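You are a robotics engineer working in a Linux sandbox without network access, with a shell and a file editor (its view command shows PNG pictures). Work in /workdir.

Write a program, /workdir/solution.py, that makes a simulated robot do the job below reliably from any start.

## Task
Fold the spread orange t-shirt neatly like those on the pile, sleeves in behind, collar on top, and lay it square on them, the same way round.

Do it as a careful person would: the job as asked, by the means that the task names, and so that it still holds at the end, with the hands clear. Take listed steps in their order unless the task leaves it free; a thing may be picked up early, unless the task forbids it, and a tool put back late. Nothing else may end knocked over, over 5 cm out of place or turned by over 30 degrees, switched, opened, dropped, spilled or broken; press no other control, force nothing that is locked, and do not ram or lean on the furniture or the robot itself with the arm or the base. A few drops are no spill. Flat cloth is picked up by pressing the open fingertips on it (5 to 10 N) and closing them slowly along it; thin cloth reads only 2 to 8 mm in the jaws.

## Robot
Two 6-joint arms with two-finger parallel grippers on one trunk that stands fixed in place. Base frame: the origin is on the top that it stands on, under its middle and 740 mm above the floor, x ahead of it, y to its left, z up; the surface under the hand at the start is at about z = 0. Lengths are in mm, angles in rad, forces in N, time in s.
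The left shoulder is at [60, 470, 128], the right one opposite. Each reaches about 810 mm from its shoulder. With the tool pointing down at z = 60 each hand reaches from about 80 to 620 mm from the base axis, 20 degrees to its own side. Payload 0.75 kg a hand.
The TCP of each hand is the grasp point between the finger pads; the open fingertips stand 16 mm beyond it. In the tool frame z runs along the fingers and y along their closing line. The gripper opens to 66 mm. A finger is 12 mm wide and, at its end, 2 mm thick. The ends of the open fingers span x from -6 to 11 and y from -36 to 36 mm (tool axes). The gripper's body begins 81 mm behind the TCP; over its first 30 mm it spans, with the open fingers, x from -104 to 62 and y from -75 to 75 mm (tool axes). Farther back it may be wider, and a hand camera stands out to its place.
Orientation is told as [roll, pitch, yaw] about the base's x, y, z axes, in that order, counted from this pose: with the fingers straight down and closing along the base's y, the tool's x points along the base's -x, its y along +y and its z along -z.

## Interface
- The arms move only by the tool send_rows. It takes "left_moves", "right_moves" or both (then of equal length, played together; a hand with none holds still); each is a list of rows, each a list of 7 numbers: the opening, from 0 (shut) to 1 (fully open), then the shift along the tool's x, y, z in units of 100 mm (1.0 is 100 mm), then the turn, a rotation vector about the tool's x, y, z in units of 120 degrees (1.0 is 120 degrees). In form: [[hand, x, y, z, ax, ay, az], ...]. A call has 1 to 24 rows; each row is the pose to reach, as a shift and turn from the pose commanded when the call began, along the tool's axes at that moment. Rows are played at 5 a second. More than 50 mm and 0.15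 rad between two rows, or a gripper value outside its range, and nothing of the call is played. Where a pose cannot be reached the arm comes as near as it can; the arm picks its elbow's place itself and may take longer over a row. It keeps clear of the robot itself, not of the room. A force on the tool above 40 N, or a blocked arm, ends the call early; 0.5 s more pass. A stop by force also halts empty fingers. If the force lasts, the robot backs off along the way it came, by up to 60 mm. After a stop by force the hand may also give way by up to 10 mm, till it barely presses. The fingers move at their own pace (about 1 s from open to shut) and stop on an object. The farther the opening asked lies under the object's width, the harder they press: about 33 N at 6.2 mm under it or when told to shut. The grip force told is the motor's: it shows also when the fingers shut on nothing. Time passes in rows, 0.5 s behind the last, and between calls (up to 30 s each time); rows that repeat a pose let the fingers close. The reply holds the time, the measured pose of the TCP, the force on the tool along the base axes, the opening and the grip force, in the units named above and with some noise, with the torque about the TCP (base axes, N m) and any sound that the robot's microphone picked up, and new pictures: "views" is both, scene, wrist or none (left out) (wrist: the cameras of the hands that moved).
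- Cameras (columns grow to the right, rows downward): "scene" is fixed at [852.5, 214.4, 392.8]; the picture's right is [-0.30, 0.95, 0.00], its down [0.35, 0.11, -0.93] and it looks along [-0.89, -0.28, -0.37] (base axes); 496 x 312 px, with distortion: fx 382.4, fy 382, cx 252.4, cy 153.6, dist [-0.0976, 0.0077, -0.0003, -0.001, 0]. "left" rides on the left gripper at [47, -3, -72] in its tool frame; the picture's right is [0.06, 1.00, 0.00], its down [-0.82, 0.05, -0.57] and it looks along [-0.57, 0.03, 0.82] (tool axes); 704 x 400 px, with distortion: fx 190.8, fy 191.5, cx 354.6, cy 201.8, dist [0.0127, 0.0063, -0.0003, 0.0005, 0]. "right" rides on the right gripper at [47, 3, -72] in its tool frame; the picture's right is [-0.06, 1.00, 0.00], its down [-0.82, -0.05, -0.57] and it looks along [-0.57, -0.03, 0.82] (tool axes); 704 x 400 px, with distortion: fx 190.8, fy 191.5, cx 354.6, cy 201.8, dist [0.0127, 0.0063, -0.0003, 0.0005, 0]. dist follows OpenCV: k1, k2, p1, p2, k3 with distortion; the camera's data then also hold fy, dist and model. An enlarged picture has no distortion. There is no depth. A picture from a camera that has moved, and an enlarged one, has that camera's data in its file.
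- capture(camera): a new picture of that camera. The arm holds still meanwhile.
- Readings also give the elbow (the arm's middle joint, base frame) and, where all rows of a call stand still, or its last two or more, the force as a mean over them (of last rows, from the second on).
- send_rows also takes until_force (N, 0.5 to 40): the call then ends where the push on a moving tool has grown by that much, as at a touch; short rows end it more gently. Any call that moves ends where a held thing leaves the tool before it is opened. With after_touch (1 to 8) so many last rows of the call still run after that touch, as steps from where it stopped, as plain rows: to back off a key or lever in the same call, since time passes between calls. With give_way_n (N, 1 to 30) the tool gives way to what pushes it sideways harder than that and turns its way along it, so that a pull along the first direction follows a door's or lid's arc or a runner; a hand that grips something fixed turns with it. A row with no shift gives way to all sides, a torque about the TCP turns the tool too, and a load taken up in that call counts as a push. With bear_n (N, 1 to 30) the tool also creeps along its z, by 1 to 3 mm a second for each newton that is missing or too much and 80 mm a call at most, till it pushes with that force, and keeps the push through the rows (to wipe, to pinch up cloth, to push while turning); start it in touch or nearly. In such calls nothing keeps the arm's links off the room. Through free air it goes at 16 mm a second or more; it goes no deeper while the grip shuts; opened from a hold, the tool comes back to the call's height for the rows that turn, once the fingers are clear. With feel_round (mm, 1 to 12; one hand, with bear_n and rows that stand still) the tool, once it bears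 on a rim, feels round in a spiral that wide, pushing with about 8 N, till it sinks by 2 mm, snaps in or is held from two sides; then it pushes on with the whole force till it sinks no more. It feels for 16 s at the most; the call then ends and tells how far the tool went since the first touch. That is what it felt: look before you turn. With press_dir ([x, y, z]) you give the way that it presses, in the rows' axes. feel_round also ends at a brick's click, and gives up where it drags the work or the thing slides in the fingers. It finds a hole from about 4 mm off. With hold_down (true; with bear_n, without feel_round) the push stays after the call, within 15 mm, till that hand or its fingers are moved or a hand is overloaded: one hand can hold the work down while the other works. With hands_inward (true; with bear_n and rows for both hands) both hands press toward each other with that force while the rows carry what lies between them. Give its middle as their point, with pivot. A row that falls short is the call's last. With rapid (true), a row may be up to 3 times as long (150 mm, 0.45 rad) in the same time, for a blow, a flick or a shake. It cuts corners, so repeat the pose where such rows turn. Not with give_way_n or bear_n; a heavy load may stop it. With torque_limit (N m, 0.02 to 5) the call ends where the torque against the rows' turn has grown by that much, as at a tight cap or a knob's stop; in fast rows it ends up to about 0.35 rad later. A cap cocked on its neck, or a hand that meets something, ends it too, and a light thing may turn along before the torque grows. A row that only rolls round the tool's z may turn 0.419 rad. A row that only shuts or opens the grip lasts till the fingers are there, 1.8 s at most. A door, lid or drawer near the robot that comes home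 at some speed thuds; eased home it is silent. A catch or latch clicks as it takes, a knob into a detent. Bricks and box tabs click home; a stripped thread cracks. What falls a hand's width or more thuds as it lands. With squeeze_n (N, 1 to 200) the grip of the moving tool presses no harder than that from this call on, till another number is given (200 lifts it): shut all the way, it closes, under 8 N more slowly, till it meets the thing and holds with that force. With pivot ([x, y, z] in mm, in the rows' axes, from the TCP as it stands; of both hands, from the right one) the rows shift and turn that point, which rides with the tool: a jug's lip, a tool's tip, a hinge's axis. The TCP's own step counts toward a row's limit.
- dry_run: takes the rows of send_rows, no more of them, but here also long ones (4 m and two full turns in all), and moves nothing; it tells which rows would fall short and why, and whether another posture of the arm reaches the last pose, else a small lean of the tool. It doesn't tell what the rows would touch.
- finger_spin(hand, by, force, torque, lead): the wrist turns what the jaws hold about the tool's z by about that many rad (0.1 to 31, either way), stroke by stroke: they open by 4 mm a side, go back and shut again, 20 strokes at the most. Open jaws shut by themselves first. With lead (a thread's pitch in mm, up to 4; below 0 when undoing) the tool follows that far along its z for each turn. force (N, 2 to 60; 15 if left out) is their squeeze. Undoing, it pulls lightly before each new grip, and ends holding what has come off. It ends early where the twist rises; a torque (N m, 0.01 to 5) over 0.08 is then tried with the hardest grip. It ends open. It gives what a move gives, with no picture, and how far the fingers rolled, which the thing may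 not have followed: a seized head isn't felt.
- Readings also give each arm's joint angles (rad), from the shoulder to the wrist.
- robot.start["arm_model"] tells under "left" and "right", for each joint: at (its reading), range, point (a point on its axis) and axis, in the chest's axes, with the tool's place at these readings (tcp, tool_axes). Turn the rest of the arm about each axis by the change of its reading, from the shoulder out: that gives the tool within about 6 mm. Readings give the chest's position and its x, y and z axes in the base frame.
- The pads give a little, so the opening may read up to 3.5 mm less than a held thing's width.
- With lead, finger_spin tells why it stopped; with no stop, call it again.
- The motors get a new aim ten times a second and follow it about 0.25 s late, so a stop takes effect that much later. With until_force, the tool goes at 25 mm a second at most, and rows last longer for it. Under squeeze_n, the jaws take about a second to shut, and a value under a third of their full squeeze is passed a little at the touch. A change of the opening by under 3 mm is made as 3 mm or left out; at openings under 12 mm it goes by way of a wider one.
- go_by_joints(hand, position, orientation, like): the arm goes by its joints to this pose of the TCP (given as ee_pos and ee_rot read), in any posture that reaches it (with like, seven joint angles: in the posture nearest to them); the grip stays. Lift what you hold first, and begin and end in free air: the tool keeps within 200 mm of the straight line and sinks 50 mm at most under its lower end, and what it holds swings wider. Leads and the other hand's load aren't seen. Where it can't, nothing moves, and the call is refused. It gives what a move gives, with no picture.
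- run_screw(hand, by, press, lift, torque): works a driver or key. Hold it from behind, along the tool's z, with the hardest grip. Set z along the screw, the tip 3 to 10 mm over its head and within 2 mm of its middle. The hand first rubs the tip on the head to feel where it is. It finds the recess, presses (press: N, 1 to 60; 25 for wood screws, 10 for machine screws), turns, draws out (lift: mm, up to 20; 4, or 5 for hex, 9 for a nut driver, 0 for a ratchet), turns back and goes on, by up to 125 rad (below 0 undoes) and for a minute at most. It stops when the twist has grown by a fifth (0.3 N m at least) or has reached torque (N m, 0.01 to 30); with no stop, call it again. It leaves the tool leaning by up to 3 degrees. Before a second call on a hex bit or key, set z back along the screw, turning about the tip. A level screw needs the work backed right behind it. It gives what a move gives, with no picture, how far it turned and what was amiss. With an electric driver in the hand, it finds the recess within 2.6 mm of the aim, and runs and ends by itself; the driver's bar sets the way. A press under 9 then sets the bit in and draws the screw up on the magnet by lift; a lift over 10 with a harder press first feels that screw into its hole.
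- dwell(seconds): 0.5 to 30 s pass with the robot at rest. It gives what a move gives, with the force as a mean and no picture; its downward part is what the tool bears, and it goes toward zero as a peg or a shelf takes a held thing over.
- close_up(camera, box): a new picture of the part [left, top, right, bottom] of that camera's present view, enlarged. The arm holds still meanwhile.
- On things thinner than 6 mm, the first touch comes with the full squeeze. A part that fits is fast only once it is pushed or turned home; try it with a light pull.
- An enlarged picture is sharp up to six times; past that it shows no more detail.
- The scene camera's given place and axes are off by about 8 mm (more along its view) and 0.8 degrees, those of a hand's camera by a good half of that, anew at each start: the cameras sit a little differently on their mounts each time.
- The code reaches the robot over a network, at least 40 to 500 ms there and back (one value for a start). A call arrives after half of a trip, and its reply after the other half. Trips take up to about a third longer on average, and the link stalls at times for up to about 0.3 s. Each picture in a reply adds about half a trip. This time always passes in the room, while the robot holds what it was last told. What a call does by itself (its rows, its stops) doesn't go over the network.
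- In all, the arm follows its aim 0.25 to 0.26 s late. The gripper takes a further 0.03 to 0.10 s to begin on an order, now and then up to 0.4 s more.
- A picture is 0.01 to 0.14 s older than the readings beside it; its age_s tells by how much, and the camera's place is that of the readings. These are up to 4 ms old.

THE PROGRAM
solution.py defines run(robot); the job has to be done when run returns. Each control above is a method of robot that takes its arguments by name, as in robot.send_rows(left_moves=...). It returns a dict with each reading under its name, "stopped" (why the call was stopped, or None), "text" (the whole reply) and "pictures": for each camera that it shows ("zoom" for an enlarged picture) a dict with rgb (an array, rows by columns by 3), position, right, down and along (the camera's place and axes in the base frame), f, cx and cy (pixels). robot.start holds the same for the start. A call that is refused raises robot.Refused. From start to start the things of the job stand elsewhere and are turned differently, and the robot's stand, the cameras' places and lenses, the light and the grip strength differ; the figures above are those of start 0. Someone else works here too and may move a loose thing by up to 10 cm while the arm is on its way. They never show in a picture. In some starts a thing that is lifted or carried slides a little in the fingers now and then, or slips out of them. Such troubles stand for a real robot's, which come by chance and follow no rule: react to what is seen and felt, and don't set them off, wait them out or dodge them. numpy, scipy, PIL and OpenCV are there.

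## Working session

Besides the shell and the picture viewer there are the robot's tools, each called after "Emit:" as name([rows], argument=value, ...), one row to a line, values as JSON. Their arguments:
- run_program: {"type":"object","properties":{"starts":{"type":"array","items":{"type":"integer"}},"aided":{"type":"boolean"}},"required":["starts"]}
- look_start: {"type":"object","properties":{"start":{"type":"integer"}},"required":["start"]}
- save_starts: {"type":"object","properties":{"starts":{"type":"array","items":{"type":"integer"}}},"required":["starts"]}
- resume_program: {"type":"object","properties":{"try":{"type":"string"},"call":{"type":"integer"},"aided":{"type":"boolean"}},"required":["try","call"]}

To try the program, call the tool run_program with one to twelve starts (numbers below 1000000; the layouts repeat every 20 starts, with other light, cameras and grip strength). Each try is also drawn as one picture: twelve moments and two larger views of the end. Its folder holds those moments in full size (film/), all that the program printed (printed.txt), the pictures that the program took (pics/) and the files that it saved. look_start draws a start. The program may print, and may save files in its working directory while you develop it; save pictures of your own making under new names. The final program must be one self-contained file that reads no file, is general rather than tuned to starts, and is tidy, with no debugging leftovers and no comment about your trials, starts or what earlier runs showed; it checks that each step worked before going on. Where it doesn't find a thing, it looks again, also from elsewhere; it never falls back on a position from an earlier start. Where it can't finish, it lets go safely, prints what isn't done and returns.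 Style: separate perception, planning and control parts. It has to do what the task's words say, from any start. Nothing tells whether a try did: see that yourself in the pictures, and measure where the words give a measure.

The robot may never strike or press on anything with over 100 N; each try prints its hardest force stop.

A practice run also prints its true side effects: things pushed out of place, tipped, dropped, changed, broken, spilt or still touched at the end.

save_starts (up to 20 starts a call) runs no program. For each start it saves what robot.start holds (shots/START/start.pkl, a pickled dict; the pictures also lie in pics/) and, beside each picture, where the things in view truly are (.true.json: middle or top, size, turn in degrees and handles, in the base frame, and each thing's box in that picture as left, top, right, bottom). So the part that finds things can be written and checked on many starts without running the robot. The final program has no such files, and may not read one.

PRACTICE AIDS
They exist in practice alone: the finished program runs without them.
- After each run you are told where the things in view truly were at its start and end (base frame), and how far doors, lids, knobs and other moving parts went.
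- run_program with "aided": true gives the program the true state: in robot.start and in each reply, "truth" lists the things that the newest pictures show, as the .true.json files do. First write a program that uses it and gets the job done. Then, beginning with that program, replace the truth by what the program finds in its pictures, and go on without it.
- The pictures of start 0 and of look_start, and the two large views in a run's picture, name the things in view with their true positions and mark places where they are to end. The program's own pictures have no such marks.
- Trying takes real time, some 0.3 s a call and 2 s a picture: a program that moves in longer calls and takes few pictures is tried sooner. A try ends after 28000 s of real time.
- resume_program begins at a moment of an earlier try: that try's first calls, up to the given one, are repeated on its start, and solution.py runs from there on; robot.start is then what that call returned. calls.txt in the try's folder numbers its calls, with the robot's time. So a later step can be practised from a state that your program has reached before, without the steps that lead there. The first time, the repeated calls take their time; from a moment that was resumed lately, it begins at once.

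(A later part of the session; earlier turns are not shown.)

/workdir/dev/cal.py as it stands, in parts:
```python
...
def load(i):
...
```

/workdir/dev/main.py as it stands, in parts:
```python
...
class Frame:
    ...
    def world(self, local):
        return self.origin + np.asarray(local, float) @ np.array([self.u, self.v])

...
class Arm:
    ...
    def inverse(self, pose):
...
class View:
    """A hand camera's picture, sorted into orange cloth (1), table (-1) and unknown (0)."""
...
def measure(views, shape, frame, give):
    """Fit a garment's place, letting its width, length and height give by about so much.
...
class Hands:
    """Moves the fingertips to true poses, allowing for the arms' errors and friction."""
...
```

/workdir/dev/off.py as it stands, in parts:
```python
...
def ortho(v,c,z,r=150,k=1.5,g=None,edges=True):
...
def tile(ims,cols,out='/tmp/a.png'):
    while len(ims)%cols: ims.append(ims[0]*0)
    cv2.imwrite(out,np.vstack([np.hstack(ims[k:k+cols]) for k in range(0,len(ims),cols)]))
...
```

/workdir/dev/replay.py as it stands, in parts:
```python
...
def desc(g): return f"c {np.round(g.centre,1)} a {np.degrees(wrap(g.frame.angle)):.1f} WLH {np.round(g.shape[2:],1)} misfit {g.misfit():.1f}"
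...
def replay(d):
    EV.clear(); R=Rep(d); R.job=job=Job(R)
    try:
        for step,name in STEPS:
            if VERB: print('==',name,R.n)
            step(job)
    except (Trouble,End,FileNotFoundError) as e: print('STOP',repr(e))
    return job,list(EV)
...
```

Emit:
run_program(starts=[410,506,1001,1002,1003,1004,1005,1007,1008,1009,1010,1011])

```text
start 410: the program ran to its end; ended at 224 s after 85 calls; force stops 0; side effects: none; picture: runs/057_start410/film.png
truly, at the start (base frame, mm): orange t-shirt middle [332.0, 112.0, 2.0], its own corners (two of the hem, then the upper outer ends) [[581.0, 251.0, 2.0], [543.0, -80.0, 2.0], [189.0, -126.0, 3.0], [246.0, 375.0, 3.0]], the middle of its top edge [130.0, 135.0, 2.0], 100% lying open; folded orange t-shirt middle [437.0, -297.0, 31.0], turned 91.0 degrees; folded orange t-shirt middle [439.0, -300.0, 10.0], turned 89.0 degrees
truly, at the end (base frame, mm): orange t-shirt middle [447.0, -297.0, 53.0], its own corners (two of the hem, then the upper outer ends) [[341.0, -320.0, 53.0], [339.0, -247.0, 52.0], [438.0, -333.0, 54.0], [446.0, -289.0, 46.0]], the middle of its top edge [347.0, -303.0, 53.0], 27% lying open; folded orange t-shirt middle [437.0, -297.0, 31.0], turned 91.0 degrees; folded orange t-shirt middle [439.0, -300.0, 10.0], turned 89.0 degrees
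The shirt lies folded on the pile.

start 506: the program ran to its end; ended at 209 s after 85 calls; force stops 0; side effects: none; picture: runs/057_start506/film.png
truly, at the start (base frame, mm): orange t-shirt middle [390.0, 55.0, 2.0], its own corners (two of the hem, then the upper outer ends) [[623.0, 219.0, 2.0], [619.0, -114.0, 2.0], [272.0, -196.0, 3.0], [278.0, 309.0, 3.0]], the middle of its top edge [187.0, 58.0, 2.0], 100% lying open; folded orange t-shirt middle [437.0, -347.0, 31.0], turned 91.0 degrees; folded orange t-shirt middle [439.0, -350.0, 10.0], turned 89.0 degrees
truly, at the end (base frame, mm): orange t-shirt middle [448.0, -341.0, 53.0], its own corners (two of the hem, then the upper outer ends) [[348.0, -396.0, 44.0], [329.0, -310.0, 53.0], [438.0, -358.0, 56.0], [449.0, -360.0, 47.0]], the middle of its top edge [356.0, -340.0, 57.0], 27% lying open; folded orange t-shirt middle [437.0, -348.0, 31.0], turned 91.0 degrees
The shirt lies folded on the pile.

start 1001: the program ran to its end; ended at 240 s after 85 calls; force stops 0; side effects: none; picture: runs/057_start1001/film.png
truly, at the start (base frame, mm): orange t-shirt middle [364.0, 116.0, 2.0], its own corners (two of the hem, then the upper outer ends) [[574.0, 309.0, 2.0], [613.0, -22.0, 2.0], [280.0, -147.0, 3.0], [220.0, 354.0, 3.0]], the middle of its top edge [163.0, 93.0, 2.0], 100% lying open; folded orange t-shirt middle [437.0, -297.0, 31.0], turned 91.0 degrees; folded orange t-shirt middle [439.0, -300.0, 10.0], turned 89.0 degrees
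truly, at the end (base frame, mm): orange t-shirt middle [444.0, -291.0, 53.0], its own corners (two of the hem, then the upper outer ends) [[343.0, -341.0, 47.0], [331.0, -252.0, 54.0], [428.0, -312.0, 51.0], [435.0, -272.0, 46.0]], the middle of its top edge [347.0, -307.0, 58.0], 26% lying open; folded orange t-shirt middle [437.0, -297.0, 31.0], turned 91.0 degrees; folded orange t-shirt middle [439.0, -300.0, 10.0], turned 89.0 degrees
The shirt lies folded on the pile.

start 1002: the program ran to its end; ended at 227 s after 90 calls; force stops 0; side effects: none; picture: runs/057_start1002/film.png
truly, at the start (base frame, mm): orange t-shirt middle [356.0, 129.0, 2.0], its own corners (two of the hem, then the upper outer ends) [[594.0, 286.0, 2.0], [580.0, -47.0, 2.0], [231.0, -118.0, 3.0], [252.0, 386.0, 3.0]], the middle of its top edge [153.0, 138.0, 2.0], 100% lying open; folded orange t-shirt middle [437.0, -297.0, 31.0], turned 91.0 degrees; folded orange t-shirt middle [439.0, -300.0, 10.0], turned 89.0 degrees
truly, at the end (base frame, mm): orange t-shirt middle [445.0, -301.0, 53.0], its own corners (two of the hem, then the upper outer ends) [[342.0, -342.0, 45.0], [337.0, -260.0, 56.0], [429.0, -327.0, 51.0], [450.0, -281.0, 46.0]], the middle of its top edge [346.0, -310.0, 51.0], 28% lying open; folded orange t-shirt middle [437.0, -298.0, 31.0], turned 91.0 degrees; folded orange t-shirt middle [439.0, -300.0, 10.0], turned 89.0 degrees
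The shirt lies folded on the pile.

start 1003: the program ran to its end; ended at 238 s after 85 calls; force stops 0; side effects: none; picture: runs/057_start1003/film.png
truly, at the start (base frame, mm): orange t-shirt middle [341.0, 117.0, 2.0], its own corners (two of the hem, then the upper outer ends) [[577.0, 278.0, 2.0], [568.0, -55.0, 2.0], [219.0, -132.0, 3.0], [233.0, 372.0, 3.0]], the middle of its top edge [138.0, 122.0, 2.0], 100% lying open; folded orange t-shirt middle [437.0, -297.0, 31.0], turned 91.0 degrees; folded orange t-shirt middle [439.0, -300.0, 10.0], turned 89.0 degrees
truly, at the end (base frame, mm): orange t-shirt middle [447.0, -299.0, 53.0], its own corners (two of the hem, then the upper outer ends) [[345.0, -327.0, 50.0], [342.0, -251.0, 52.0], [430.0, -321.0, 54.0], [453.0, -294.0, 47.0]], the middle of its top edge [345.0, -300.0, 54.0], 27% lying open; folded orange t-shirt middle [437.0, -297.0, 31.0], turned 91.0 degrees; folded orange t-shirt middle [439.0, -300.0, 10.0], turned 89.0 degrees
The shirt lies folded on the pile.

start 1004: the program ran to its end; ended at 244 s after 94 calls; force stops 0; side effects: none; picture: runs/057_start1004/film.png
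truly, at the start (base frame, mm): orange t-shirt middle [351.0, 167.0, 2.0], its own corners (two of the hem, then the upper outer ends) [[605.0, 296.0, 2.0], [554.0, -33.0, 2.0], [198.0, -65.0, 3.0], [277.0, 434.0, 3.0]], the middle of its top edge [151.0, 198.0, 2.0], 100% lying open; folded orange t-shirt middle [437.0, -297.0, 31.0], turned 91.0 degrees; folded orange t-shirt middle [439.0, -300.0, 10.0], turned 89.0 degrees
truly, at the end (base frame, mm): orange t-shirt middle [445.0, -299.0, 52.0], its own corners (two of the hem, then the upper outer ends) [[341.0, -340.0, 60.0], [333.0, -265.0, 52.0], [429.0, -321.0, 55.0], [440.0, -311.0, 46.0]], the middle of its top edge [347.0, -309.0, 58.0], 28% lying open; folded orange t-shirt middle [437.0, -297.0, 31.0], turned 91.0 degrees; folded orange t-shirt middle [439.0, -300.0, 10.0], turned 89.0 degrees
The shirt lies folded on the pile.

start 1005: the program ran to its end; ended at 250 s after 86 calls; force stops 0; side effects: none; picture: runs/057_start1005/film.png
truly, at the start (base frame, mm): orange t-shirt middle [352.0, 139.0, 2.0], its own corners (two of the hem, then the upper outer ends) [[577.0, 314.0, 2.0], [590.0, -18.0, 2.0], [247.0, -118.0, 3.0], [227.0, 386.0, 3.0]], the middle of its top edge [149.0, 131.0, 2.0], 100% lying open; folded orange t-shirt middle [437.0, -297.0, 31.0], turned 91.0 degrees; folded orange t-shirt middle [439.0, -300.0, 10.0], turned 89.0 degrees
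truly, at the end (base frame, mm): orange t-shirt middle [447.0, -298.0, 53.0], its own corners (two of the hem, then the upper outer ends) [[340.0, -347.0, 46.0], [338.0, -272.0, 55.0], [443.0, -326.0, 51.0], [445.0, -292.0, 46.0]], the middle of its top edge [349.0, -306.0, 57.0], 27% lying open; folded orange t-shirt middle [437.0, -297.0, 31.0], turned 91.0 degrees; folded orange t-shirt middle [439.0, -300.0, 10.0], turned 89.0 degrees
The shirt lies folded on the pile.

start 1007: the program ran to its end; ended at 213 s after 86 calls; force stops 0; side effects: none; picture: runs/057_start1007/film.png
truly, at the start (base frame, mm): orange t-shirt middle [333.0, 154.0, 2.0], its own corners (two of the hem, then the upper outer ends) [[542.0, 348.0, 2.0], [583.0, 17.0, 2.0], [250.0, -110.0, 3.0], [188.0, 391.0, 3.0]], the middle of its top edge [132.0, 130.0, 2.0], 100% lying open; folded orange t-shirt middle [437.0, -297.0, 31.0], turned 91.0 degrees; folded orange t-shirt middle [439.0, -300.0, 10.0], turned 89.0 degrees
truly, at the end (base frame, mm): orange t-shirt middle [447.0, -297.0, 53.0], its own corners (two of the hem, then the upper outer ends) [[344.0, -337.0, 52.0], [337.0, -255.0, 52.0], [433.0, -318.0, 57.0], [468.0, -318.0, 48.0]], the middle of its top edge [346.0, -303.0, 57.0], 28% lying open; folded orange t-shirt middle [437.0, -298.0, 31.0], turned 91.0 degrees; folded orange t-shirt middle [439.0, -300.0, 10.0], turned 89.0 degrees
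The shirt lies folded on the pile.

start 1008: the program ran to its end; ended at 235 s after 90 calls; force stops 0; side effects: none; picture: runs/057_start1008/film.png
truly, at the start (base frame, mm): orange t-shirt middle [385.0, 120.0, 2.0], its own corners (two of the hem, then the upper outer ends) [[611.0, 294.0, 2.0], [622.0, -39.0, 2.0], [278.0, -136.0, 3.0], [262.0, 368.0, 3.0]], the middle of its top edge [182.0, 113.0, 2.0], 100% lying open; folded orange t-shirt middle [437.0, -297.0, 31.0], turned 91.0 degrees; folded orange t-shirt middle [439.0, -300.0, 10.0], turned 89.0 degrees
truly, at the end (base frame, mm): orange t-shirt middle [449.0, -301.0, 53.0], its own corners (two of the hem, then the upper outer ends) [[354.0, -343.0, 47.0], [341.0, -262.0, 52.0], [427.0, -329.0, 51.0], [447.0, -270.0, 47.0]], the middle of its top edge [346.0, -303.0, 53.0], 28% lying open; folded orange t-shirt middle [437.0, -298.0, 31.0], turned 91.0 degrees
The shirt lies folded on the pile.

start 1009: the program ran to its end; ended at 238 s after 90 calls; force stops 0; side effects: none; picture: runs/057_start1009/film.png
truly, at the start (base frame, mm): orange t-shirt middle [331.0, 111.0, 2.0], its own corners (two of the hem, then the upper outer ends) [[539.0, 306.0, 2.0], [582.0, -24.0, 2.0], [250.0, -154.0, 3.0], [185.0, 347.0, 3.0]], the middle of its top edge [130.0, 85.0, 2.0], 100% lying open; folded orange t-shirt middle [437.0, -297.0, 31.0], turned 91.0 degrees; folded orange t-shirt middle [439.0, -300.0, 10.0], turned 89.0 degrees
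truly, at the end (base frame, mm): orange t-shirt middle [450.0, -296.0, 52.0], its own corners (two of the hem, then the upper outer ends) [[343.0, -343.0, 48.0], [336.0, -257.0, 52.0], [438.0, -317.0, 50.0], [440.0, -266.0, 46.0]], the middle of its top edge [349.0, -305.0, 57.0], 28% lying open; folded orange t-shirt middle [437.0, -300.0, 31.0], turned 91.0 degrees; folded orange t-shirt middle [439.0, -300.0, 10.0], turned 89.0 degrees
The shirt lies folded on the pile.

start 1010: the program ran to its end; ended at 236 s after 85 calls; force stops 0; side effects: none; picture: runs/057_start1010/film.png
truly, at the start (base frame, mm): orange t-shirt middle [332.0, 112.0, 2.0], its own corners (two of the hem, then the upper outer ends) [[581.0, 251.0, 2.0], [543.0, -80.0, 2.0], [189.0, -126.0, 3.0], [246.0, 375.0, 3.0]], the middle of its top edge [130.0, 135.0, 2.0], 100% lying open; folded orange t-shirt middle [437.0, -297.0, 31.0], turned 91.0 degrees; folded orange t-shirt middle [439.0, -300.0, 10.0], turned 89.0 degrees
truly, at the end (base frame, mm): orange t-shirt middle [449.0, -299.0, 53.0], its own corners (two of the hem, then the upper outer ends) [[348.0, -323.0, 59.0], [348.0, -273.0, 51.0], [436.0, -335.0, 55.0], [465.0, -298.0, 46.0]], the middle of its top edge [348.0, -300.0, 55.0], 26% lying open; folded orange t-shirt middle [437.0, -298.0, 31.0], turned 91.0 degrees; folded orange t-shirt middle [439.0, -300.0, 10.0], turned 89.0 degrees
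The shirt lies folded on the pile.

start 1011: the program ran to its end; ended at 224 s after 86 calls; force stops 0; side effects: none; picture: runs/057_start1011/film.png
truly, at the start (base frame, mm): orange t-shirt middle [345.0, 103.0, 2.0], its own corners (two of the hem, then the upper outer ends) [[572.0, 276.0, 2.0], [581.0, -57.0, 2.0], [237.0, -153.0, 3.0], [223.0, 352.0, 3.0]], the middle of its top edge [142.0, 97.0, 2.0], 100% lying open; folded orange t-shirt middle [437.0, -297.0, 31.0], turned 91.0 degrees; folded orange t-shirt middle [439.0, -300.0, 10.0], turned 89.0 degrees
truly, at the end (base frame, mm): orange t-shirt middle [449.0, -302.0, 52.0], its own corners (two of the hem, then the upper outer ends) [[341.0, -346.0, 54.0], [338.0, -276.0, 58.0], [437.0, -333.0, 52.0], [427.0, -259.0, 50.0]], the middle of its top edge [352.0, -313.0, 58.0], 27% lying open; folded orange t-shirt middle [437.0, -299.0, 31.0], turned 91.0 degrees; folded orange t-shirt middle [439.0, -300.0, 10.0], turned 89.0 degrees
The shirt lies folded on the pile.
```

Emit:
run_program(starts=[1012,1013,1014,1015,1016,1017,1018,1019,1020,1026,1030,1037])

```text
start 1012: the program ran to its end; ended at 238 s after 85 calls; force stops 0; side effects: none; picture: runs/058_start1012/film.png
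truly, at the start (base frame, mm): orange t-shirt middle [365.0, 117.0, 2.0], its own corners (two of the hem, then the upper outer ends) [[605.0, 271.0, 2.0], [587.0, -61.0, 2.0], [237.0, -129.0, 3.0], [263.0, 375.0, 3.0]], the middle of its top edge [162.0, 128.0, 2.0], 100% lying open; folded orange t-shirt middle [437.0, -297.0, 31.0], turned 91.0 degrees; folded orange t-shirt middle [439.0, -300.0, 10.0], turned 89.0 degrees
truly, at the end (base frame, mm): orange t-shirt middle [454.0, -297.0, 53.0], its own corners (two of the hem, then the upper outer ends) [[348.0, -319.0, 49.0], [347.0, -254.0, 52.0], [439.0, -329.0, 55.0], [465.0, -295.0, 46.0]], the middle of its top edge [352.0, -300.0, 55.0], 27% lying open; folded orange t-shirt middle [437.0, -297.0, 31.0], turned 91.0 degrees; folded orange t-shirt middle [439.0, -300.0, 10.0], turned 89.0 degrees
The shirt lies folded on the pile.

start 1013: the program ran to its end; ended at 233 s after 86 calls; force stops 0; side effects: none; picture: runs/058_start1013/film.png
truly, at the start (base frame, mm): orange t-shirt middle [332.0, 110.0, 2.0], its own corners (two of the hem, then the upper outer ends) [[551.0, 292.0, 2.0], [575.0, -40.0, 2.0], [235.0, -150.0, 3.0], [199.0, 353.0, 3.0]], the middle of its top edge [130.0, 95.0, 2.0], 100% lying open; folded orange t-shirt middle [437.0, -297.0, 31.0], turned 91.0 degrees; folded orange t-shirt middle [439.0, -300.0, 10.0], turned 89.0 degrees
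truly, at the end (base frame, mm): orange t-shirt middle [445.0, -298.0, 53.0], its own corners (two of the hem, then the upper outer ends) [[344.0, -351.0, 43.0], [338.0, -264.0, 55.0], [424.0, -325.0, 51.0], [446.0, -274.0, 46.0]], the middle of its top edge [344.0, -303.0, 54.0], 27% lying open; folded orange t-shirt middle [437.0, -299.0, 31.0], turned 91.0 degrees; folded orange t-shirt middle [439.0, -300.0, 10.0], turned 89.0 degrees
The shirt lies folded on the pile.

start 1014: the program ran to its end; ended at 225 s after 85 calls; force stops 0; side effects: none; picture: runs/058_start1014/film.png
truly, at the start (base frame, mm): orange t-shirt middle [367.0, 160.0, 2.0], its own corners (two of the hem, then the upper outer ends) [[615.0, 300.0, 2.0], [579.0, -31.0, 2.0], [225.0, -79.0, 3.0], [281.0, 423.0, 3.0]], the middle of its top edge [165.0, 182.0, 2.0], 100% lying open; folded orange t-shirt middle [437.0, -297.0, 31.0], turned 91.0 degrees; folded orange t-shirt middle [439.0, -300.0, 10.0], turned 89.0 degrees
truly, at the end (base frame, mm): orange t-shirt middle [446.0, -299.0, 53.0], its own corners (two of the hem, then the upper outer ends) [[351.0, -347.0, 44.0], [337.0, -263.0, 52.0], [431.0, -331.0, 52.0], [426.0, -252.0, 50.0]], the middle of its top edge [345.0, -305.0, 48.0], 27% lying open; folded orange t-shirt middle [437.0, -297.0, 31.0], turned 91.0 degrees; folded orange t-shirt middle [439.0, -300.0, 10.0], turned 89.0 degrees
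The shirt lies folded on the pile.

start 1015: the program ran to its end; ended at 51 s after 16 calls; force stops 0; side effects: none; picture: runs/058_start1015/film.png
truly, at the start (base frame, mm): orange t-shirt middle [353.0, 155.0, 2.0], its own corners (two of the hem, then the upper outer ends) [[564.0, 347.0, 2.0], [602.0, 17.0, 2.0], [268.0, -109.0, 3.0], [210.0, 393.0, 3.0]], the middle of its top edge [151.0, 132.0, 2.0], 100% lying open; folded orange t-shirt middle [437.0, -297.0, 31.0], turned 91.0 degrees; folded orange t-shirt middle [439.0, -300.0, 10.0], turned 89.0 degrees
truly, at the end (base frame, mm): orange t-shirt middle [310.0, 60.0, 2.0], its own corners (two of the hem, then the upper outer ends) [[490.0, -156.0, 2.0], [158.0, -181.0, 2.0], [55.0, 155.0, 2.0], [551.0, 192.0, 2.0]], the middle of its top edge [301.0, 258.0, 2.0], 100% lying open; folded orange t-shirt middle [437.0, -297.0, 31.0], turned 91.0 degrees; folded orange t-shirt middle [439.0, -300.0, 10.0], turned 89.0 degrees
Stopped: the shirt has rucked up. Not done: folding the sides and sleeves in, folding the collar half on top, laying it square on the pile, patting it flat.

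start 1016: the program ran to its end; ended at 218 s after 85 calls; force stops 0; side effects: none; picture: runs/058_start1016/film.png
truly, at the start (base frame, mm): orange t-shirt middle [352.0, 106.0, 2.0], its own corners (two of the hem, then the upper outer ends) [[584.0, 272.0, 2.0], [583.0, -61.0, 2.0], [237.0, -146.0, 3.0], [237.0, 359.0, 3.0]], the middle of its top edge [149.0, 106.0, 2.0], 100% lying open; folded orange t-shirt middle [437.0, -297.0, 31.0], turned 91.0 degrees; folded orange t-shirt middle [439.0, -300.0, 10.0], turned 89.0 degrees
truly, at the end (base frame, mm): orange t-shirt middle [449.0, -301.0, 53.0], its own corners (two of the hem, then the upper outer ends) [[346.0, -342.0, 44.0], [337.0, -261.0, 55.0], [432.0, -320.0, 51.0], [456.0, -282.0, 46.0]], the middle of its top edge [348.0, -302.0, 57.0], 26% lying open; folded orange t-shirt middle [437.0, -297.0, 31.0], turned 91.0 degrees; folded orange t-shirt middle [439.0, -300.0, 10.0], turned 89.0 degrees
The shirt lies folded on the pile.

start 1017: the program ran to its end; ended at 244 s after 85 calls; force stops 0; side effects: none; picture: runs/058_start1017/film.png
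truly, at the start (base frame, mm): orange t-shirt middle [362.0, 118.0, 2.0], its own corners (two of the hem, then the upper outer ends) [[609.0, 259.0, 2.0], [575.0, -72.0, 2.0], [222.0, -122.0, 3.0], [274.0, 380.0, 3.0]], the middle of its top edge [160.0, 138.0, 2.0], 100% lying open; folded orange t-shirt middle [437.0, -297.0, 31.0], turned 91.0 degrees; folded orange t-shirt middle [439.0, -300.0, 10.0], turned 89.0 degrees
truly, at the end (base frame, mm): orange t-shirt middle [449.0, -299.0, 53.0], its own corners (two of the hem, then the upper outer ends) [[357.0, -339.0, 43.0], [336.0, -259.0, 51.0], [439.0, -329.0, 54.0], [458.0, -295.0, 47.0]], the middle of its top edge [348.0, -306.0, 52.0], 28% lying open; folded orange t-shirt middle [437.0, -298.0, 31.0], turned 91.0 degrees; folded orange t-shirt middle [439.0, -300.0, 10.0], turned 89.0 degrees
The shirt lies folded on the pile.

start 1018: the program ran to its end; ended at 233 s after 86 calls; force stops 0; side effects: none; picture: runs/058_start1018/film.png
truly, at the start (base frame, mm): orange t-shirt middle [374.0, 144.0, 2.0], its own corners (two of the hem, then the upper outer ends) [[609.0, 306.0, 2.0], [602.0, -27.0, 2.0], [254.0, -106.0, 3.0], [264.0, 399.0, 3.0]], the middle of its top edge [171.0, 148.0, 2.0], 100% lying open; folded orange t-shirt middle [437.0, -297.0, 31.0], turned 91.0 degrees; folded orange t-shirt middle [439.0, -300.0, 10.0], turned 89.0 degrees
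truly, at the end (base frame, mm): orange t-shirt middle [446.0, -295.0, 53.0], its own corners (two of the hem, then the upper outer ends) [[351.0, -326.0, 45.0], [341.0, -259.0, 56.0], [427.0, -327.0, 54.0], [419.0, -242.0, 51.0]], the middle of its top edge [342.0, -299.0, 51.0], 27% lying open; folded orange t-shirt middle [437.0, -298.0, 31.0], turned 91.0 degrees; folded orange t-shirt middle [439.0, -300.0, 10.0], turned 89.0 degrees
The shirt lies folded on the pile.

start 1019: the program ran to its end; ended at 212 s after 85 calls; force stops 0; side effects: none; picture: runs/058_start1019/film.png
truly, at the start (base frame, mm): orange t-shirt middle [363.0, 143.0, 2.0], its own corners (two of the hem, then the upper outer ends) [[578.0, 331.0, 2.0], [609.0, -1.0, 2.0], [272.0, -118.0, 3.0], [225.0, 384.0, 3.0]], the middle of its top edge [161.0, 125.0, 2.0], 100% lying open; folded orange t-shirt middle [437.0, -297.0, 31.0], turned 91.0 degrees; folded orange t-shirt middle [439.0, -300.0, 10.0], turned 89.0 degrees
truly, at the end (base frame, mm): orange t-shirt middle [446.0, -299.0, 53.0], its own corners (two of the hem, then the upper outer ends) [[347.0, -323.0, 52.0], [342.0, -256.0, 51.0], [438.0, -324.0, 55.0], [444.0, -292.0, 46.0]], the middle of its top edge [343.0, -297.0, 52.0], 27% lying open; folded orange t-shirt middle [437.0, -297.0, 31.0], turned 91.0 degrees
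The shirt lies folded on the pile.

start 1020: the program ran to its end; ended at 223 s after 85 calls; force stops 0; side effects: none; picture: runs/058_start1020/film.png
truly, at the start (base frame, mm): orange t-shirt middle [374.0, 69.0, 2.0], its own corners (two of the hem, then the upper outer ends) [[608.0, 232.0, 2.0], [603.0, -101.0, 2.0], [255.0, -181.0, 3.0], [263.0, 323.0, 3.0]], the middle of its top edge [171.0, 72.0, 2.0], 100% lying open; folded orange t-shirt middle [437.0, -347.0, 31.0], turned 91.0 degrees; folded orange t-shirt middle [439.0, -350.0, 10.0], turned 89.0 degrees
truly, at the end (base frame, mm): orange t-shirt middle [447.0, -349.0, 53.0], its own corners (two of the hem, then the upper outer ends) [[342.0, -390.0, 49.0], [337.0, -301.0, 52.0], [431.0, -373.0, 51.0], [437.0, -341.0, 46.0]], the middle of its top edge [348.0, -359.0, 55.0], 28% lying open; folded orange t-shirt middle [437.0, -348.0, 31.0], turned 91.0 degrees; folded orange t-shirt middle [439.0, -350.0, 10.0], turned 89.0 degrees
The shirt lies folded on the pile.

start 1026: the program ran to its end; ended at 236 s after 89 calls; force stops 0; side effects: none; picture: runs/058_start1026/film.png
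truly, at the start (base frame, mm): orange t-shirt middle [390.0, 55.0, 2.0], its own corners (two of the hem, then the upper outer ends) [[623.0, 219.0, 2.0], [619.0, -114.0, 2.0], [272.0, -196.0, 3.0], [278.0, 309.0, 3.0]], the middle of its top edge [187.0, 58.0, 2.0], 100% lying open; folded orange t-shirt middle [437.0, -347.0, 31.0], turned 91.0 degrees; folded orange t-shirt middle [439.0, -350.0, 10.0], turned 89.0 degrees
truly, at the end (base frame, mm): orange t-shirt middle [447.0, -352.0, 53.0], its own corners (two of the hem, then the upper outer ends) [[345.0, -390.0, 57.0], [332.0, -314.0, 53.0], [437.0, -384.0, 58.0], [444.0, -359.0, 46.0]], the middle of its top edge [349.0, -359.0, 58.0], 28% lying open; folded orange t-shirt middle [437.0, -347.0, 31.0], turned 91.0 degrees; folded orange t-shirt middle [439.0, -350.0, 10.0], turned 89.0 degrees
The shirt lies folded on the pile.

start 1030: the program ran to its end; ended at 268 s after 90 calls; force stops 0; side effects: none; picture: runs/058_start1030/film.png
truly, at the start (base frame, mm): orange t-shirt middle [332.0, 112.0, 2.0], its own corners (two of the hem, then the upper outer ends) [[581.0, 251.0, 2.0], [543.0, -80.0, 2.0], [189.0, -126.0, 3.0], [246.0, 375.0, 3.0]], the middle of its top edge [130.0, 135.0, 2.0], 100% lying open; folded orange t-shirt middle [437.0, -297.0, 31.0], turned 91.0 degrees; folded orange t-shirt middle [439.0, -300.0, 10.0], turned 89.0 degrees
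truly, at the end (base frame, mm): orange t-shirt middle [445.0, -299.0, 52.0], its own corners (two of the hem, then the upper outer ends) [[345.0, -346.0, 43.0], [336.0, -255.0, 50.0], [430.0, -334.0, 51.0], [443.0, -271.0, 46.0]], the middle of its top edge [343.0, -299.0, 49.0], 28% lying open; folded orange t-shirt middle [437.0, -299.0, 31.0], turned 91.0 degrees; folded orange t-shirt middle [439.0, -300.0, 10.0], turned 89.0 degrees
The shirt lies folded on the pile.

start 1037: the program ran to its end; ended at 261 s after 85 calls; force stops 0; side effects: none; picture: runs/058_start1037/film.png
truly, at the start (base frame, mm): orange t-shirt middle [362.0, 118.0, 2.0], its own corners (two of the hem, then the upper outer ends) [[609.0, 259.0, 2.0], [575.0, -72.0, 2.0], [222.0, -122.0, 3.0], [274.0, 380.0, 3.0]], the middle of its top edge [160.0, 138.0, 2.0], 100% lying open; folded orange t-shirt middle [437.0, -297.0, 31.0], turned 91.0 degrees; folded orange t-shirt middle [439.0, -300.0, 10.0], turned 89.0 degrees
truly, at the end (base frame, mm): orange t-shirt middle [444.0, -297.0, 52.0], its own corners (two of the hem, then the upper outer ends) [[338.0, -340.0, 57.0], [338.0, -258.0, 51.0], [429.0, -332.0, 56.0], [452.0, -283.0, 46.0]], the middle of its top edge [341.0, -310.0, 50.0], 28% lying open; folded orange t-shirt middle [437.0, -297.0, 31.0], turned 91.0 degrees; folded orange t-shirt middle [439.0, -300.0, 10.0], turned 89.0 degrees
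The shirt lies folded on the pile.
```

```bash
cd /workdir; cat dev/fin.py; python3 dev/fin.py 057 -2; cp /tmp/a.png /tmp/b.png; python3 dev/fin.py 058 -2
```

```text
import sys,glob,cv2,numpy as np
# fin.py run index : crops of the last hand-camera views
ims=[]
for d in sorted(glob.glob('/workdir/runs/'+sys.argv[1]+'_*'),key=lambda d:int(d.split('start')[1])):
    f=sorted(glob.glob(d+'/pics/*right.png'))[int(sys.argv[2])]; im=cv2.imread(f)
    b,g,r=cv2.split(im.astype(float)); m=((r-.75*g-.25*b)/(im.max(2)+12.)>.12).astype(np.uint8); m[200:]=0; m[:,:230]=0; m[:,480:]=0
    n,l,st,c=cv2.connectedComponentsWithStats(m); k=1+np.argmax(st[1:,4]); x,y=c[k]
    M=np.array([[2.4,0,225-2.4*x],[0,2.4,225-2.4*y]]); o=cv2.warpAffine(im,M,(450,450),flags=cv2.INTER_CUBIC)
    cv2.putText(o,d.split('start')[1],(4,18),0,.6,(0,255,255),2); ims.append(o)
while len(ims)%4: ims.append(ims[0]*0)
cv2.imwrite('/tmp/a.png',np.vstack([np.hstack(ims[k:k+4]) for k in range(0,len(ims),4)]))
```

Emit:
save_starts(starts=[1015])

```text
shots/1015: start.pkl, pics/000_scene.true.json, pics/000_right.true.json, pics/000_left.true.json
```

```bash
cd /workdir/dev; cp /tmp/a.png /tmp/c.png; python3 replay.py 058_start1015; cat > t15.py <<'E'
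import replay as RP; from replay import *
RP.VERB=False
ims=[]
n,i=sys.argv[1],int(sys.argv[2])
ev=[e for e in pickle.load(open(f'/tmp/ev_{n}.pkl','rb')) if e[0]=='measure']; _,a,r=ev[i]
vs=[View(v.arm,*v.src) for v in a[0]]
g=main.measure(vs,*a[1:]); print(desc(g), a[2].world(a[1].middle))
R,K=480,.95
for v in vs:
    im=ortho(v,g.centre,g.shape.height/2,R,K,g)
    cv2.polylines(im,[np.rint((R+g.centre-g.border)[:,::-1]*K).astype(np.int32)],True,(0,200,0),1); ims.append(im)
tile(ims,2)
E
python3 t15.py 058_start1015 -1
```

```text
== finding the shirt 0
== finding the pile 7
measure ['013_right', '014_right'] c [ 442.3 -290.6] a 2.0 WLH [180.2 215.1  32.6] misfit 9.4
measure ['013_right', '014_right'] c [ 452.5 -290.2] a -177.8 WLH [179.  216.6  33.4] misfit 12.2
== folding the sides and sleeves in 10
still_there ['016_left', '016_right'] True
measure ['022_left', '022_right'] c [308.4  60.1] a -83.9 WLH [332.  449.6   2.5] misfit 46.3
STOP Trouble('the shirt has rucked up')
c [308.4  60.1] a -83.9 WLH [332.  449.6   2.5] misfit 46.3 [305.  60.]
```

View /tmp/a.png

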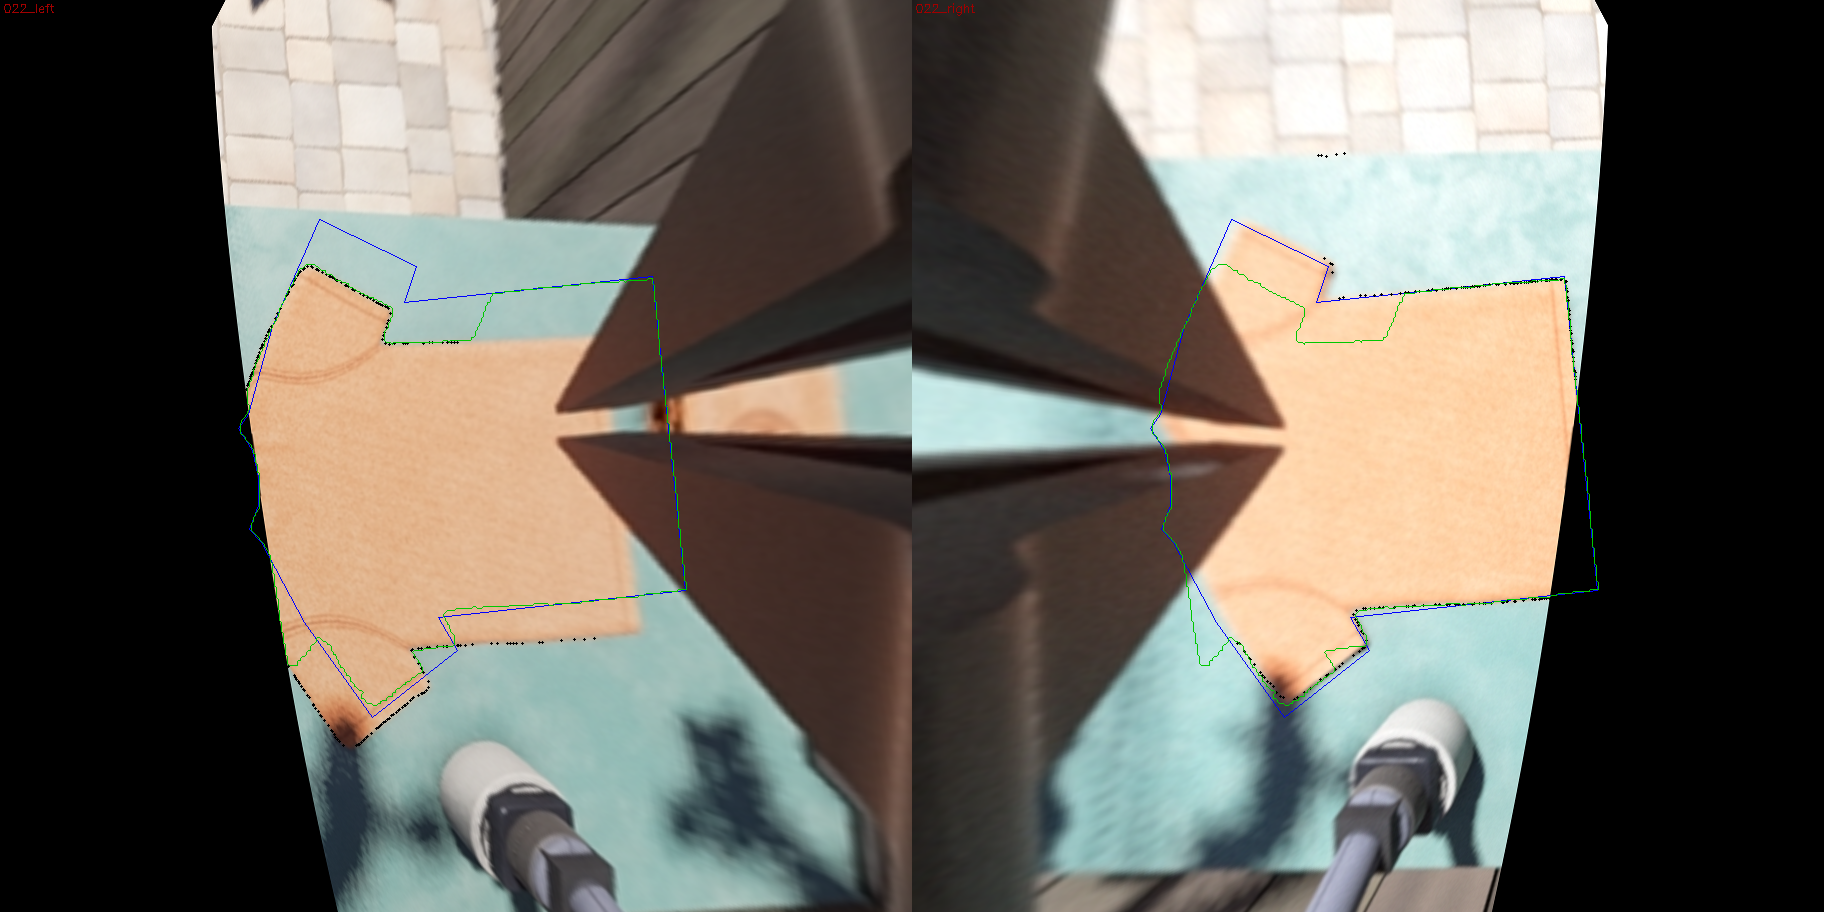

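```bash
cd /workdir; cat runs/058_start1015/pics/022_left.json; echo; cat runs/058_start1015/pics/022_right.json; echo; cat runs/058_start1015/calls.txt | tail -6; tail -n+11 runs/054_start515/calls.txt | head -12; cat > solution.py <<'E'
def run(robot):
    print(robot.start["text"])
    print(robot.dwell(seconds=1)["text"])
    robot.capture(camera="scene")
    robot.capture(camera="left"); robot.capture(camera="right")
E
```

```text
{"position": [306.0, 311.5, 395.7], "right": [0.9952, 0.0894, 0.0381], "down": [0.0232, -0.5988, 0.8006], "along": [0.0944, -0.7959, -0.5981], "f": 190.8, "cx": 354.6, "cy": 201.8, "fy": 191.5, "dist": [0.0127, 0.0063, -0.0003, 0.0005, 0], "model": "radial", "age_s": 0.016}
{"position": [304.4, -203.7, 394.0], "right": [-0.9878, 0.1495, 0.0452], "down": [0.1297, 0.6247, 0.7701], "along": [0.0868, 0.7665, -0.6363], "f": 190.8, "cx": 354.6, "cy": 201.8, "fy": 191.5, "dist": [0.0127, 0.0063, -0.0003, 0.0005, 0], "model": "radial", "age_s": 0.032}
11 36.1 s send_rows
12 37.6 s send_rows
13 42.9 s send_rows
14 46.1 s send_rows
15 47.1 s send_rows
16 50.8 s send_rows
11 37.6 s send_rows
12 41.4 s send_rows
13 45.3 s send_rows
14 49.0 s send_rows
15 52.1 s send_rows
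16 53.5 s send_rows
17 59.0 s send_rows
18 60.2 s send_rows
19 61.2 s send_rows
20 64.8 s send_rows
21 67.9 s send_rows
22 69.5 s send_rows
```

Emit:
resume_program(try="058_start1015", call=16)

```text
start 1015: the program ran to its end; ended at 53 s after 4 calls; force stops 0; side effects: none; picture: runs/060_start1015/film.png
truly, at the start (base frame, mm): orange t-shirt middle [353.0, 155.0, 2.0], its own corners (two of the hem, then the upper outer ends) [[564.0, 347.0, 2.0], [602.0, 17.0, 2.0], [268.0, -109.0, 3.0], [210.0, 393.0, 3.0]], the middle of its top edge [151.0, 132.0, 2.0], 100% lying open; folded orange t-shirt middle [437.0, -297.0, 31.0], turned 91.0 degrees; folded orange t-shirt middle [439.0, -300.0, 10.0], turned 89.0 degrees
truly, at the end (base frame, mm): orange t-shirt middle [310.0, 60.0, 2.0], its own corners (two of the hem, then the upper outer ends) [[490.0, -156.0, 2.0], [158.0, -181.0, 2.0], [55.0, 155.0, 2.0], [551.0, 192.0, 2.0]], the middle of its top edge [301.0, 258.0, 2.0], 100% lying open; folded orange t-shirt middle [437.0, -297.0, 31.0], turned 91.0 degrees; folded orange t-shirt middle [439.0, -300.0, 10.0], turned 89.0 degrees
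t: 50.8
left_ee_pos: [313.6, 244.7, 342.7]
left_ee_rot: [0.058, -0.314, -1.557]
left_force: [-1.0, 0.1, -2.1]
left_wrist_torque: [-0.08, -0.02, 0.02]
left_finger_gap: 4.5
left_finger_force: 0.1
left_joint angles: [0.597, -0.169, 0.0, 1.405, -2.92, -1.672, 2.239]
left_elbow: [67.1, 465.2, 433.8]
right_ee_pos: [310.6, -139.7, 337.9]
right_ee_rot: [0.031, -0.268, 1.47]
right_force: [-2.3, -3.2, -2.6]
right_wrist_torque: [0.07, -0.09, -0.01]
right_finger_gap: 3.1
right_finger_force: 0.1
right_joint angles: [0.834, 0.122, 0.0, 1.066, 0.187, 1.751, -0.59]
right_elbow: [124.1, -399.0, 419.0]
left joints allow a turn about the tool's z of: [5.236, -0.698]
right joints allow a turn about the tool's z of: [3.665, -2.443]
chest position: [-0.1, -0.1, 127.9]
chest axes: [[1.0, 0.0, 0.0], [0.0, 1.0, 0.0], [0.0, 0.0, 1.0]]
t: 52.4
left_ee_pos: [313.5, 245.1, 343.2]
left_ee_rot: [0.059, -0.312, -1.557]
left_force: [-0.6, 0.7, -1.3]
left_mean force: [-0.56, 0.01, -1.54]
left_wrist_torque: [-0.1, -0.09, 0.01]
left_finger_gap: 4.5
left_finger_force: 0.1
left_joint angles: [0.597, -0.169, 0.0, 1.401, -2.922, -1.674, 2.239]
left_elbow: [67.1, 465.2, 433.8]
right_ee_pos: [310.9, -139.4, 338.1]
right_ee_rot: [0.031, -0.27, 1.472]
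right_force: [-1.5, -1.2, -2.8]
right_mean force: [-2.15, -2.34, -3.03]
right_wrist_torque: [0.08, -0.04, 0.0]
right_finger_gap: 3.1
right_finger_force: 0.0
right_joint angles: [0.834, 0.124, 0.0, 1.065, 0.187, 1.751, -0.592]
right_elbow: [125.0, -399.0, 417.9]
chest position: [-0.1, -0.1, 127.9]
chest axes: [[1.0, 0.0, 0.0], [0.0, 1.0, 0.0], [0.0, 0.0, 1.0]]
```

```bash
cd /workdir; cp dev/main.py solution.py; ls runs | tail -2; ls runs/0*_start1015/pics | tail -12
```

```text
058_start1037
060_start1015

runs/060_start1015/pics:
023_left.json
023_left.png
023_right.json
023_right.png
026_scene.json
026_scene.png
027_left.json
027_left.png
028_right.json
028_right.png
```

```bash
cd /workdir; cat > solution.py <<'E'
def run(robot):
    print(robot.start["text"])
    robot.capture(camera="scene")
E
python3 -c "
import pickle; s=pickle.load(open('shots/1015/start.pkl','rb')); print(s['arm_model']['left']['range'])"; cd dev; cat > t16.py <<'E'
import replay as RP; from replay import *
RP.VERB=False
np.set_printoptions(precision=2)
f=Hands._send
def g(H,rows,o):
    n=H.robot.n+1
    if n>=12:
        print('call',n,len(rows),o)
        for r in rows[-5:]: print('   ',*[(h,H.arms[h].inverse(p),p.tip) for h,(p,_) in r.items()])
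    return f(H,rows,o)
Hands._send=g
job,ev=RP.replay('058_start1015')
print({h:a.errors for h,a in job.arms.items()})
E
python3 t16.py | sed 's/array//g'
```

```text
[[-3.05433, 3.05433], [-1.81514, 1.22173], [0.0, 0.0], [0.03491, 3.10669], [-3.05433, 3.05433], [-1.8326, 2.19911], [-3.05433, 3.05433]]
call 12 4 {}
    ('left', ([-1.5 ,  0.13,  2.17,  0.71,  0.92, -1.93]), ([190.91, 203.44,  46.92])) ('right', ([ 0.76,  1.13,  0.55,  0.46,  1.18, -0.97]), ([462.49,  32.09,  42.1 ]))
    ('left', ([-1.5 ,  0.18,  2.19,  0.74,  0.87, -1.98]), ([190.2 , 203.89,  29.5 ])) ('right', ([ 0.76,  1.14,  0.58,  0.47,  1.14, -0.99]), ([462.19,  31.95,  24.88]))
    ('left', ([-1.5 ,  0.23,  2.21,  0.78,  0.82, -2.04]), ([189.45, 204.4 ,  12.09])) ('right', ([ 0.76,  1.15,  0.61,  0.48,  1.1 , -1.02]), ([461.92,  31.83,   7.67]))
    ('left', ([-1.5 ,  0.28,  2.22,  0.82,  0.77, -2.11]), ([188.66, 204.95,  -5.33])) ('right', ([ 0.76,  1.17,  0.63,  0.49,  1.06, -1.04]), ([461.66,  31.72,  -9.54]))
call 13 24 {'bear_n': 3, 'press_dir': [0.5059746012465323, -0.027903908540620824, 0.8618739506559294]}
    ('left', ([-0.83,  0.02,  2.53,  1.43,  0.01, -1.4 ]), ([260.01, 256.97,   4.87])) ('right', ([ 1.05,  0.54,  1.77, -0.43,  0.36,  0.64]), ([327.55, -67.84,   0.36]))
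    ('left', ([-0.81,  0.02,  2.53,  1.91,  0.01, -1.86]), ([263.88, 257.43,   5.46])) ('right', ([ 1.06,  0.54,  1.77, -0.46,  0.36,  0.68]), ([325.38, -68.89,   0.31]))
    ('left', ([-0.8 ,  0.03,  2.52,  3.01,  0.01, -2.94]), ([267.76, 257.89,   6.06])) ('right', ([ 1.07,  0.54,  1.78, -0.49,  0.37,  0.73]), ([323.22, -69.95,   0.25]))
    ('left', ([-0.78,  0.04,  2.52, -1.58,  0.01,  1.68]), ([270.2 , 259.29,   5.06])) ('right', ([ 1.08,  0.53,  1.79, -0.52,  0.38,  0.78]), ([320.67, -70.57,   0.41]))
    ('left', ([-0.76,  0.04,  2.51, -1.26,  0.02,  1.39]), ([272.64, 260.7 ,   4.07])) ('right', ([ 1.09,  0.53,  1.79, -0.55,  0.39,  0.83]), ([318.11, -71.2 ,   0.57]))
call 14 13 {'bear_n': 3, 'press_dir': [0.5238862857110023, -0.014943002562641994, 0.8504423357542042]}
    ('left', ([-0.44,  0.32,  2.15, -0.94,  0.48,  1.77]), ([346.46, 244.02,  -2.49])) ('right', ([ 1.41,  0.58,  1.72, -0.76,  0.81,  1.74]), ([234.09, -66.82,  -0.3 ]))
    ('left', ([-0.43,  0.37,  2.08, -0.89,  0.54,  1.8 ]), ([357.8 , 236.45,  -2.75])) ('right', ([ 1.45,  0.61,  1.68, -0.73,  0.88,  1.81]), ([222.42, -63.68,  -0.02]))
    ('left', ([-0.43,  0.42,  2.  , -0.85,  0.6 ,  1.81]), ([368.94, 227.84,  -3.  ])) ('right', ([ 1.48,  0.63,  1.63, -0.7 ,  0.96,  1.87]), ([211.35, -59.83,   0.23]))
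    ('left', ([-0.43,  0.47,  1.91, -0.8 ,  0.66,  1.83]), ([379.69, 218.08,  -3.22])) ('right', ([ 1.51,  0.66,  1.57, -0.67,  1.03,  1.93]), ([200.96, -55.33,   0.46]))
    ('left', ([-0.44,  0.52,  1.82, -0.76,  0.73,  1.84]), ([389.73, 206.9 ,  -3.44])) ('right', ([ 1.53,  0.7 ,  1.51, -0.64,  1.1 ,  1.98]), ([191.31, -50.22,   0.66]))
call 15 2 {}
    ('left', ([-0.44,  0.43,  1.8 , -0.7 ,  0.79,  1.75]), ([392.14, 205.56,  35.8 ])) ('right', ([ 1.53,  0.62,  1.49, -0.61,  1.16,  1.92]), ([190.99, -48.17,  39.79]))
    ('left', ([-0.44,  0.37,  1.76, -0.65,  0.86,  1.67]), ([391.97, 205.43,  65.97])) ('right', ([ 1.53,  0.57,  1.45, -0.59,  1.23,  1.87]), ([190.57, -48.78,  69.55]))
call 16 15 {'views': 'wrist'}
    ('left', ([-0.56,  0.02,  1.42, -0.27,  1.46,  1.02]), ([330.19, 231.46, 273.23])) ('right', ([ 0.99,  0.18,  1.25,  0.03,  1.4 , -0.16]), ([ 284.4 , -116.01,  267.28]))
    ('left', ([-0.58,  0.01,  1.35, -0.25,  1.52,  0.98]), ([324.48, 233.89, 291.99])) ('right', ([ 0.94,  0.22,  1.14,  0.09,  1.5 , -0.32]), ([ 293.92, -120.57,  281.64]))
    ('left', ([-0.59,  0.01,  1.29, -0.23,  1.59,  0.94]), ([318.75, 236.32, 310.75])) ('right', ([ 0.88,  0.27,  1.02,  0.14,  1.61, -0.46]), ([ 302.73, -126.5 ,  300.71]))
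    ('left', ([-0.61,  0.02,  1.21, -0.21,  1.66,  0.9 ]), ([313.41, 238.47, 328.65])) ('right', ([ 0.84,  0.33,  0.87,  0.19,  1.74, -0.59]), ([ 311.66, -132.54,  319.79]))
    ('left', ([-0.61,  0.02,  1.21, -0.21,  1.66,  0.9 ]), ([313.41, 238.47, 328.65])) ('right', ([ 0.84,  0.33,  0.87,  0.19,  1.74, -0.59]), ([ 311.66, -132.54,  319.79]))
STOP Trouble('the shirt has rucked up')
{'left': ([ 0.02,  0.01, -0.01, -0.02,  0.05, -0.04,  2.23,  4.32,  2.63,  0.01, -0.  , -0.  ]), 'right': ([ 0.02,  0.01, -0.01, -0.  , -0.03, -0.01, -0.04, -5.15, -1.9 , -0.01, -0.  ,  0.  ])}
```

Emit:
resume_program(try="058_start1015", call=13)

```text
start 1015: the program ran to its end; ended at 43 s after 1 calls; force stops 0; side effects: crew tee is still touched; picture: runs/061_start1015/film.png
truly, at the start (base frame, mm): orange t-shirt middle [353.0, 155.0, 2.0], its own corners (two of the hem, then the upper outer ends) [[564.0, 347.0, 2.0], [602.0, 17.0, 2.0], [268.0, -109.0, 3.0], [210.0, 393.0, 3.0]], the middle of its top edge [151.0, 132.0, 2.0], 100% lying open; folded orange t-shirt middle [437.0, -297.0, 31.0], turned 91.0 degrees; folded orange t-shirt middle [439.0, -300.0, 10.0], turned 89.0 degrees
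truly, at the end (base frame, mm): orange t-shirt middle [334.0, 103.0, 2.0], its own corners (two of the hem, then the upper outer ends) [[614.0, 73.0, 2.0], [395.0, -176.0, 2.0], [82.0, -4.0, 2.0], [417.0, 366.0, 2.0]], the middle of its top edge [189.0, 241.0, 2.0], 100% lying open; folded orange t-shirt middle [437.0, -297.0, 31.0], turned 91.0 degrees; folded orange t-shirt middle [439.0, -300.0, 10.0], turned 89.0 degrees
t: 42.9
left_ee_pos: [262.9, 262.5, 25.4]
left_ee_rot: [0.058, -0.612, -0.897]
left_force: [-4.7, -0.1, 7.3]
left_wrist_torque: [-0.14, 0.28, 0.02]
left_finger_gap: 66.1
left_finger_force: 0.4
left_joint angles: [0.796, -0.188, 0.0, 2.716, -0.916, 0.0, 0.833]
left_elbow: [62.1, 468.2, 433.8]
right_ee_pos: [319.6, -72.6, 17.0]
right_ee_rot: [-0.024, -0.549, 0.735]
right_force: [3.1, 2.2, 5.6]
right_wrist_torque: [0.09, -0.08, 0.06]
right_finger_gap: 65.8
right_finger_force: 0.1
right_joint angles: [1.075, 0.34, 0.0, 1.977, -0.585, 0.365, 0.848]
right_elbow: [134.1, -333.0, 391.0]
left joints allow a turn about the tool's z of: [2.793, -4.189]
right joints allow a turn about the tool's z of: [2.094, -3.84]
chest position: [-0.1, -0.1, 127.9]
chest axes: [[1.0, 0.0, 0.0001], [0.0, 1.0, 0.0001], [-0.0001, -0.0001, 1.0]]
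```

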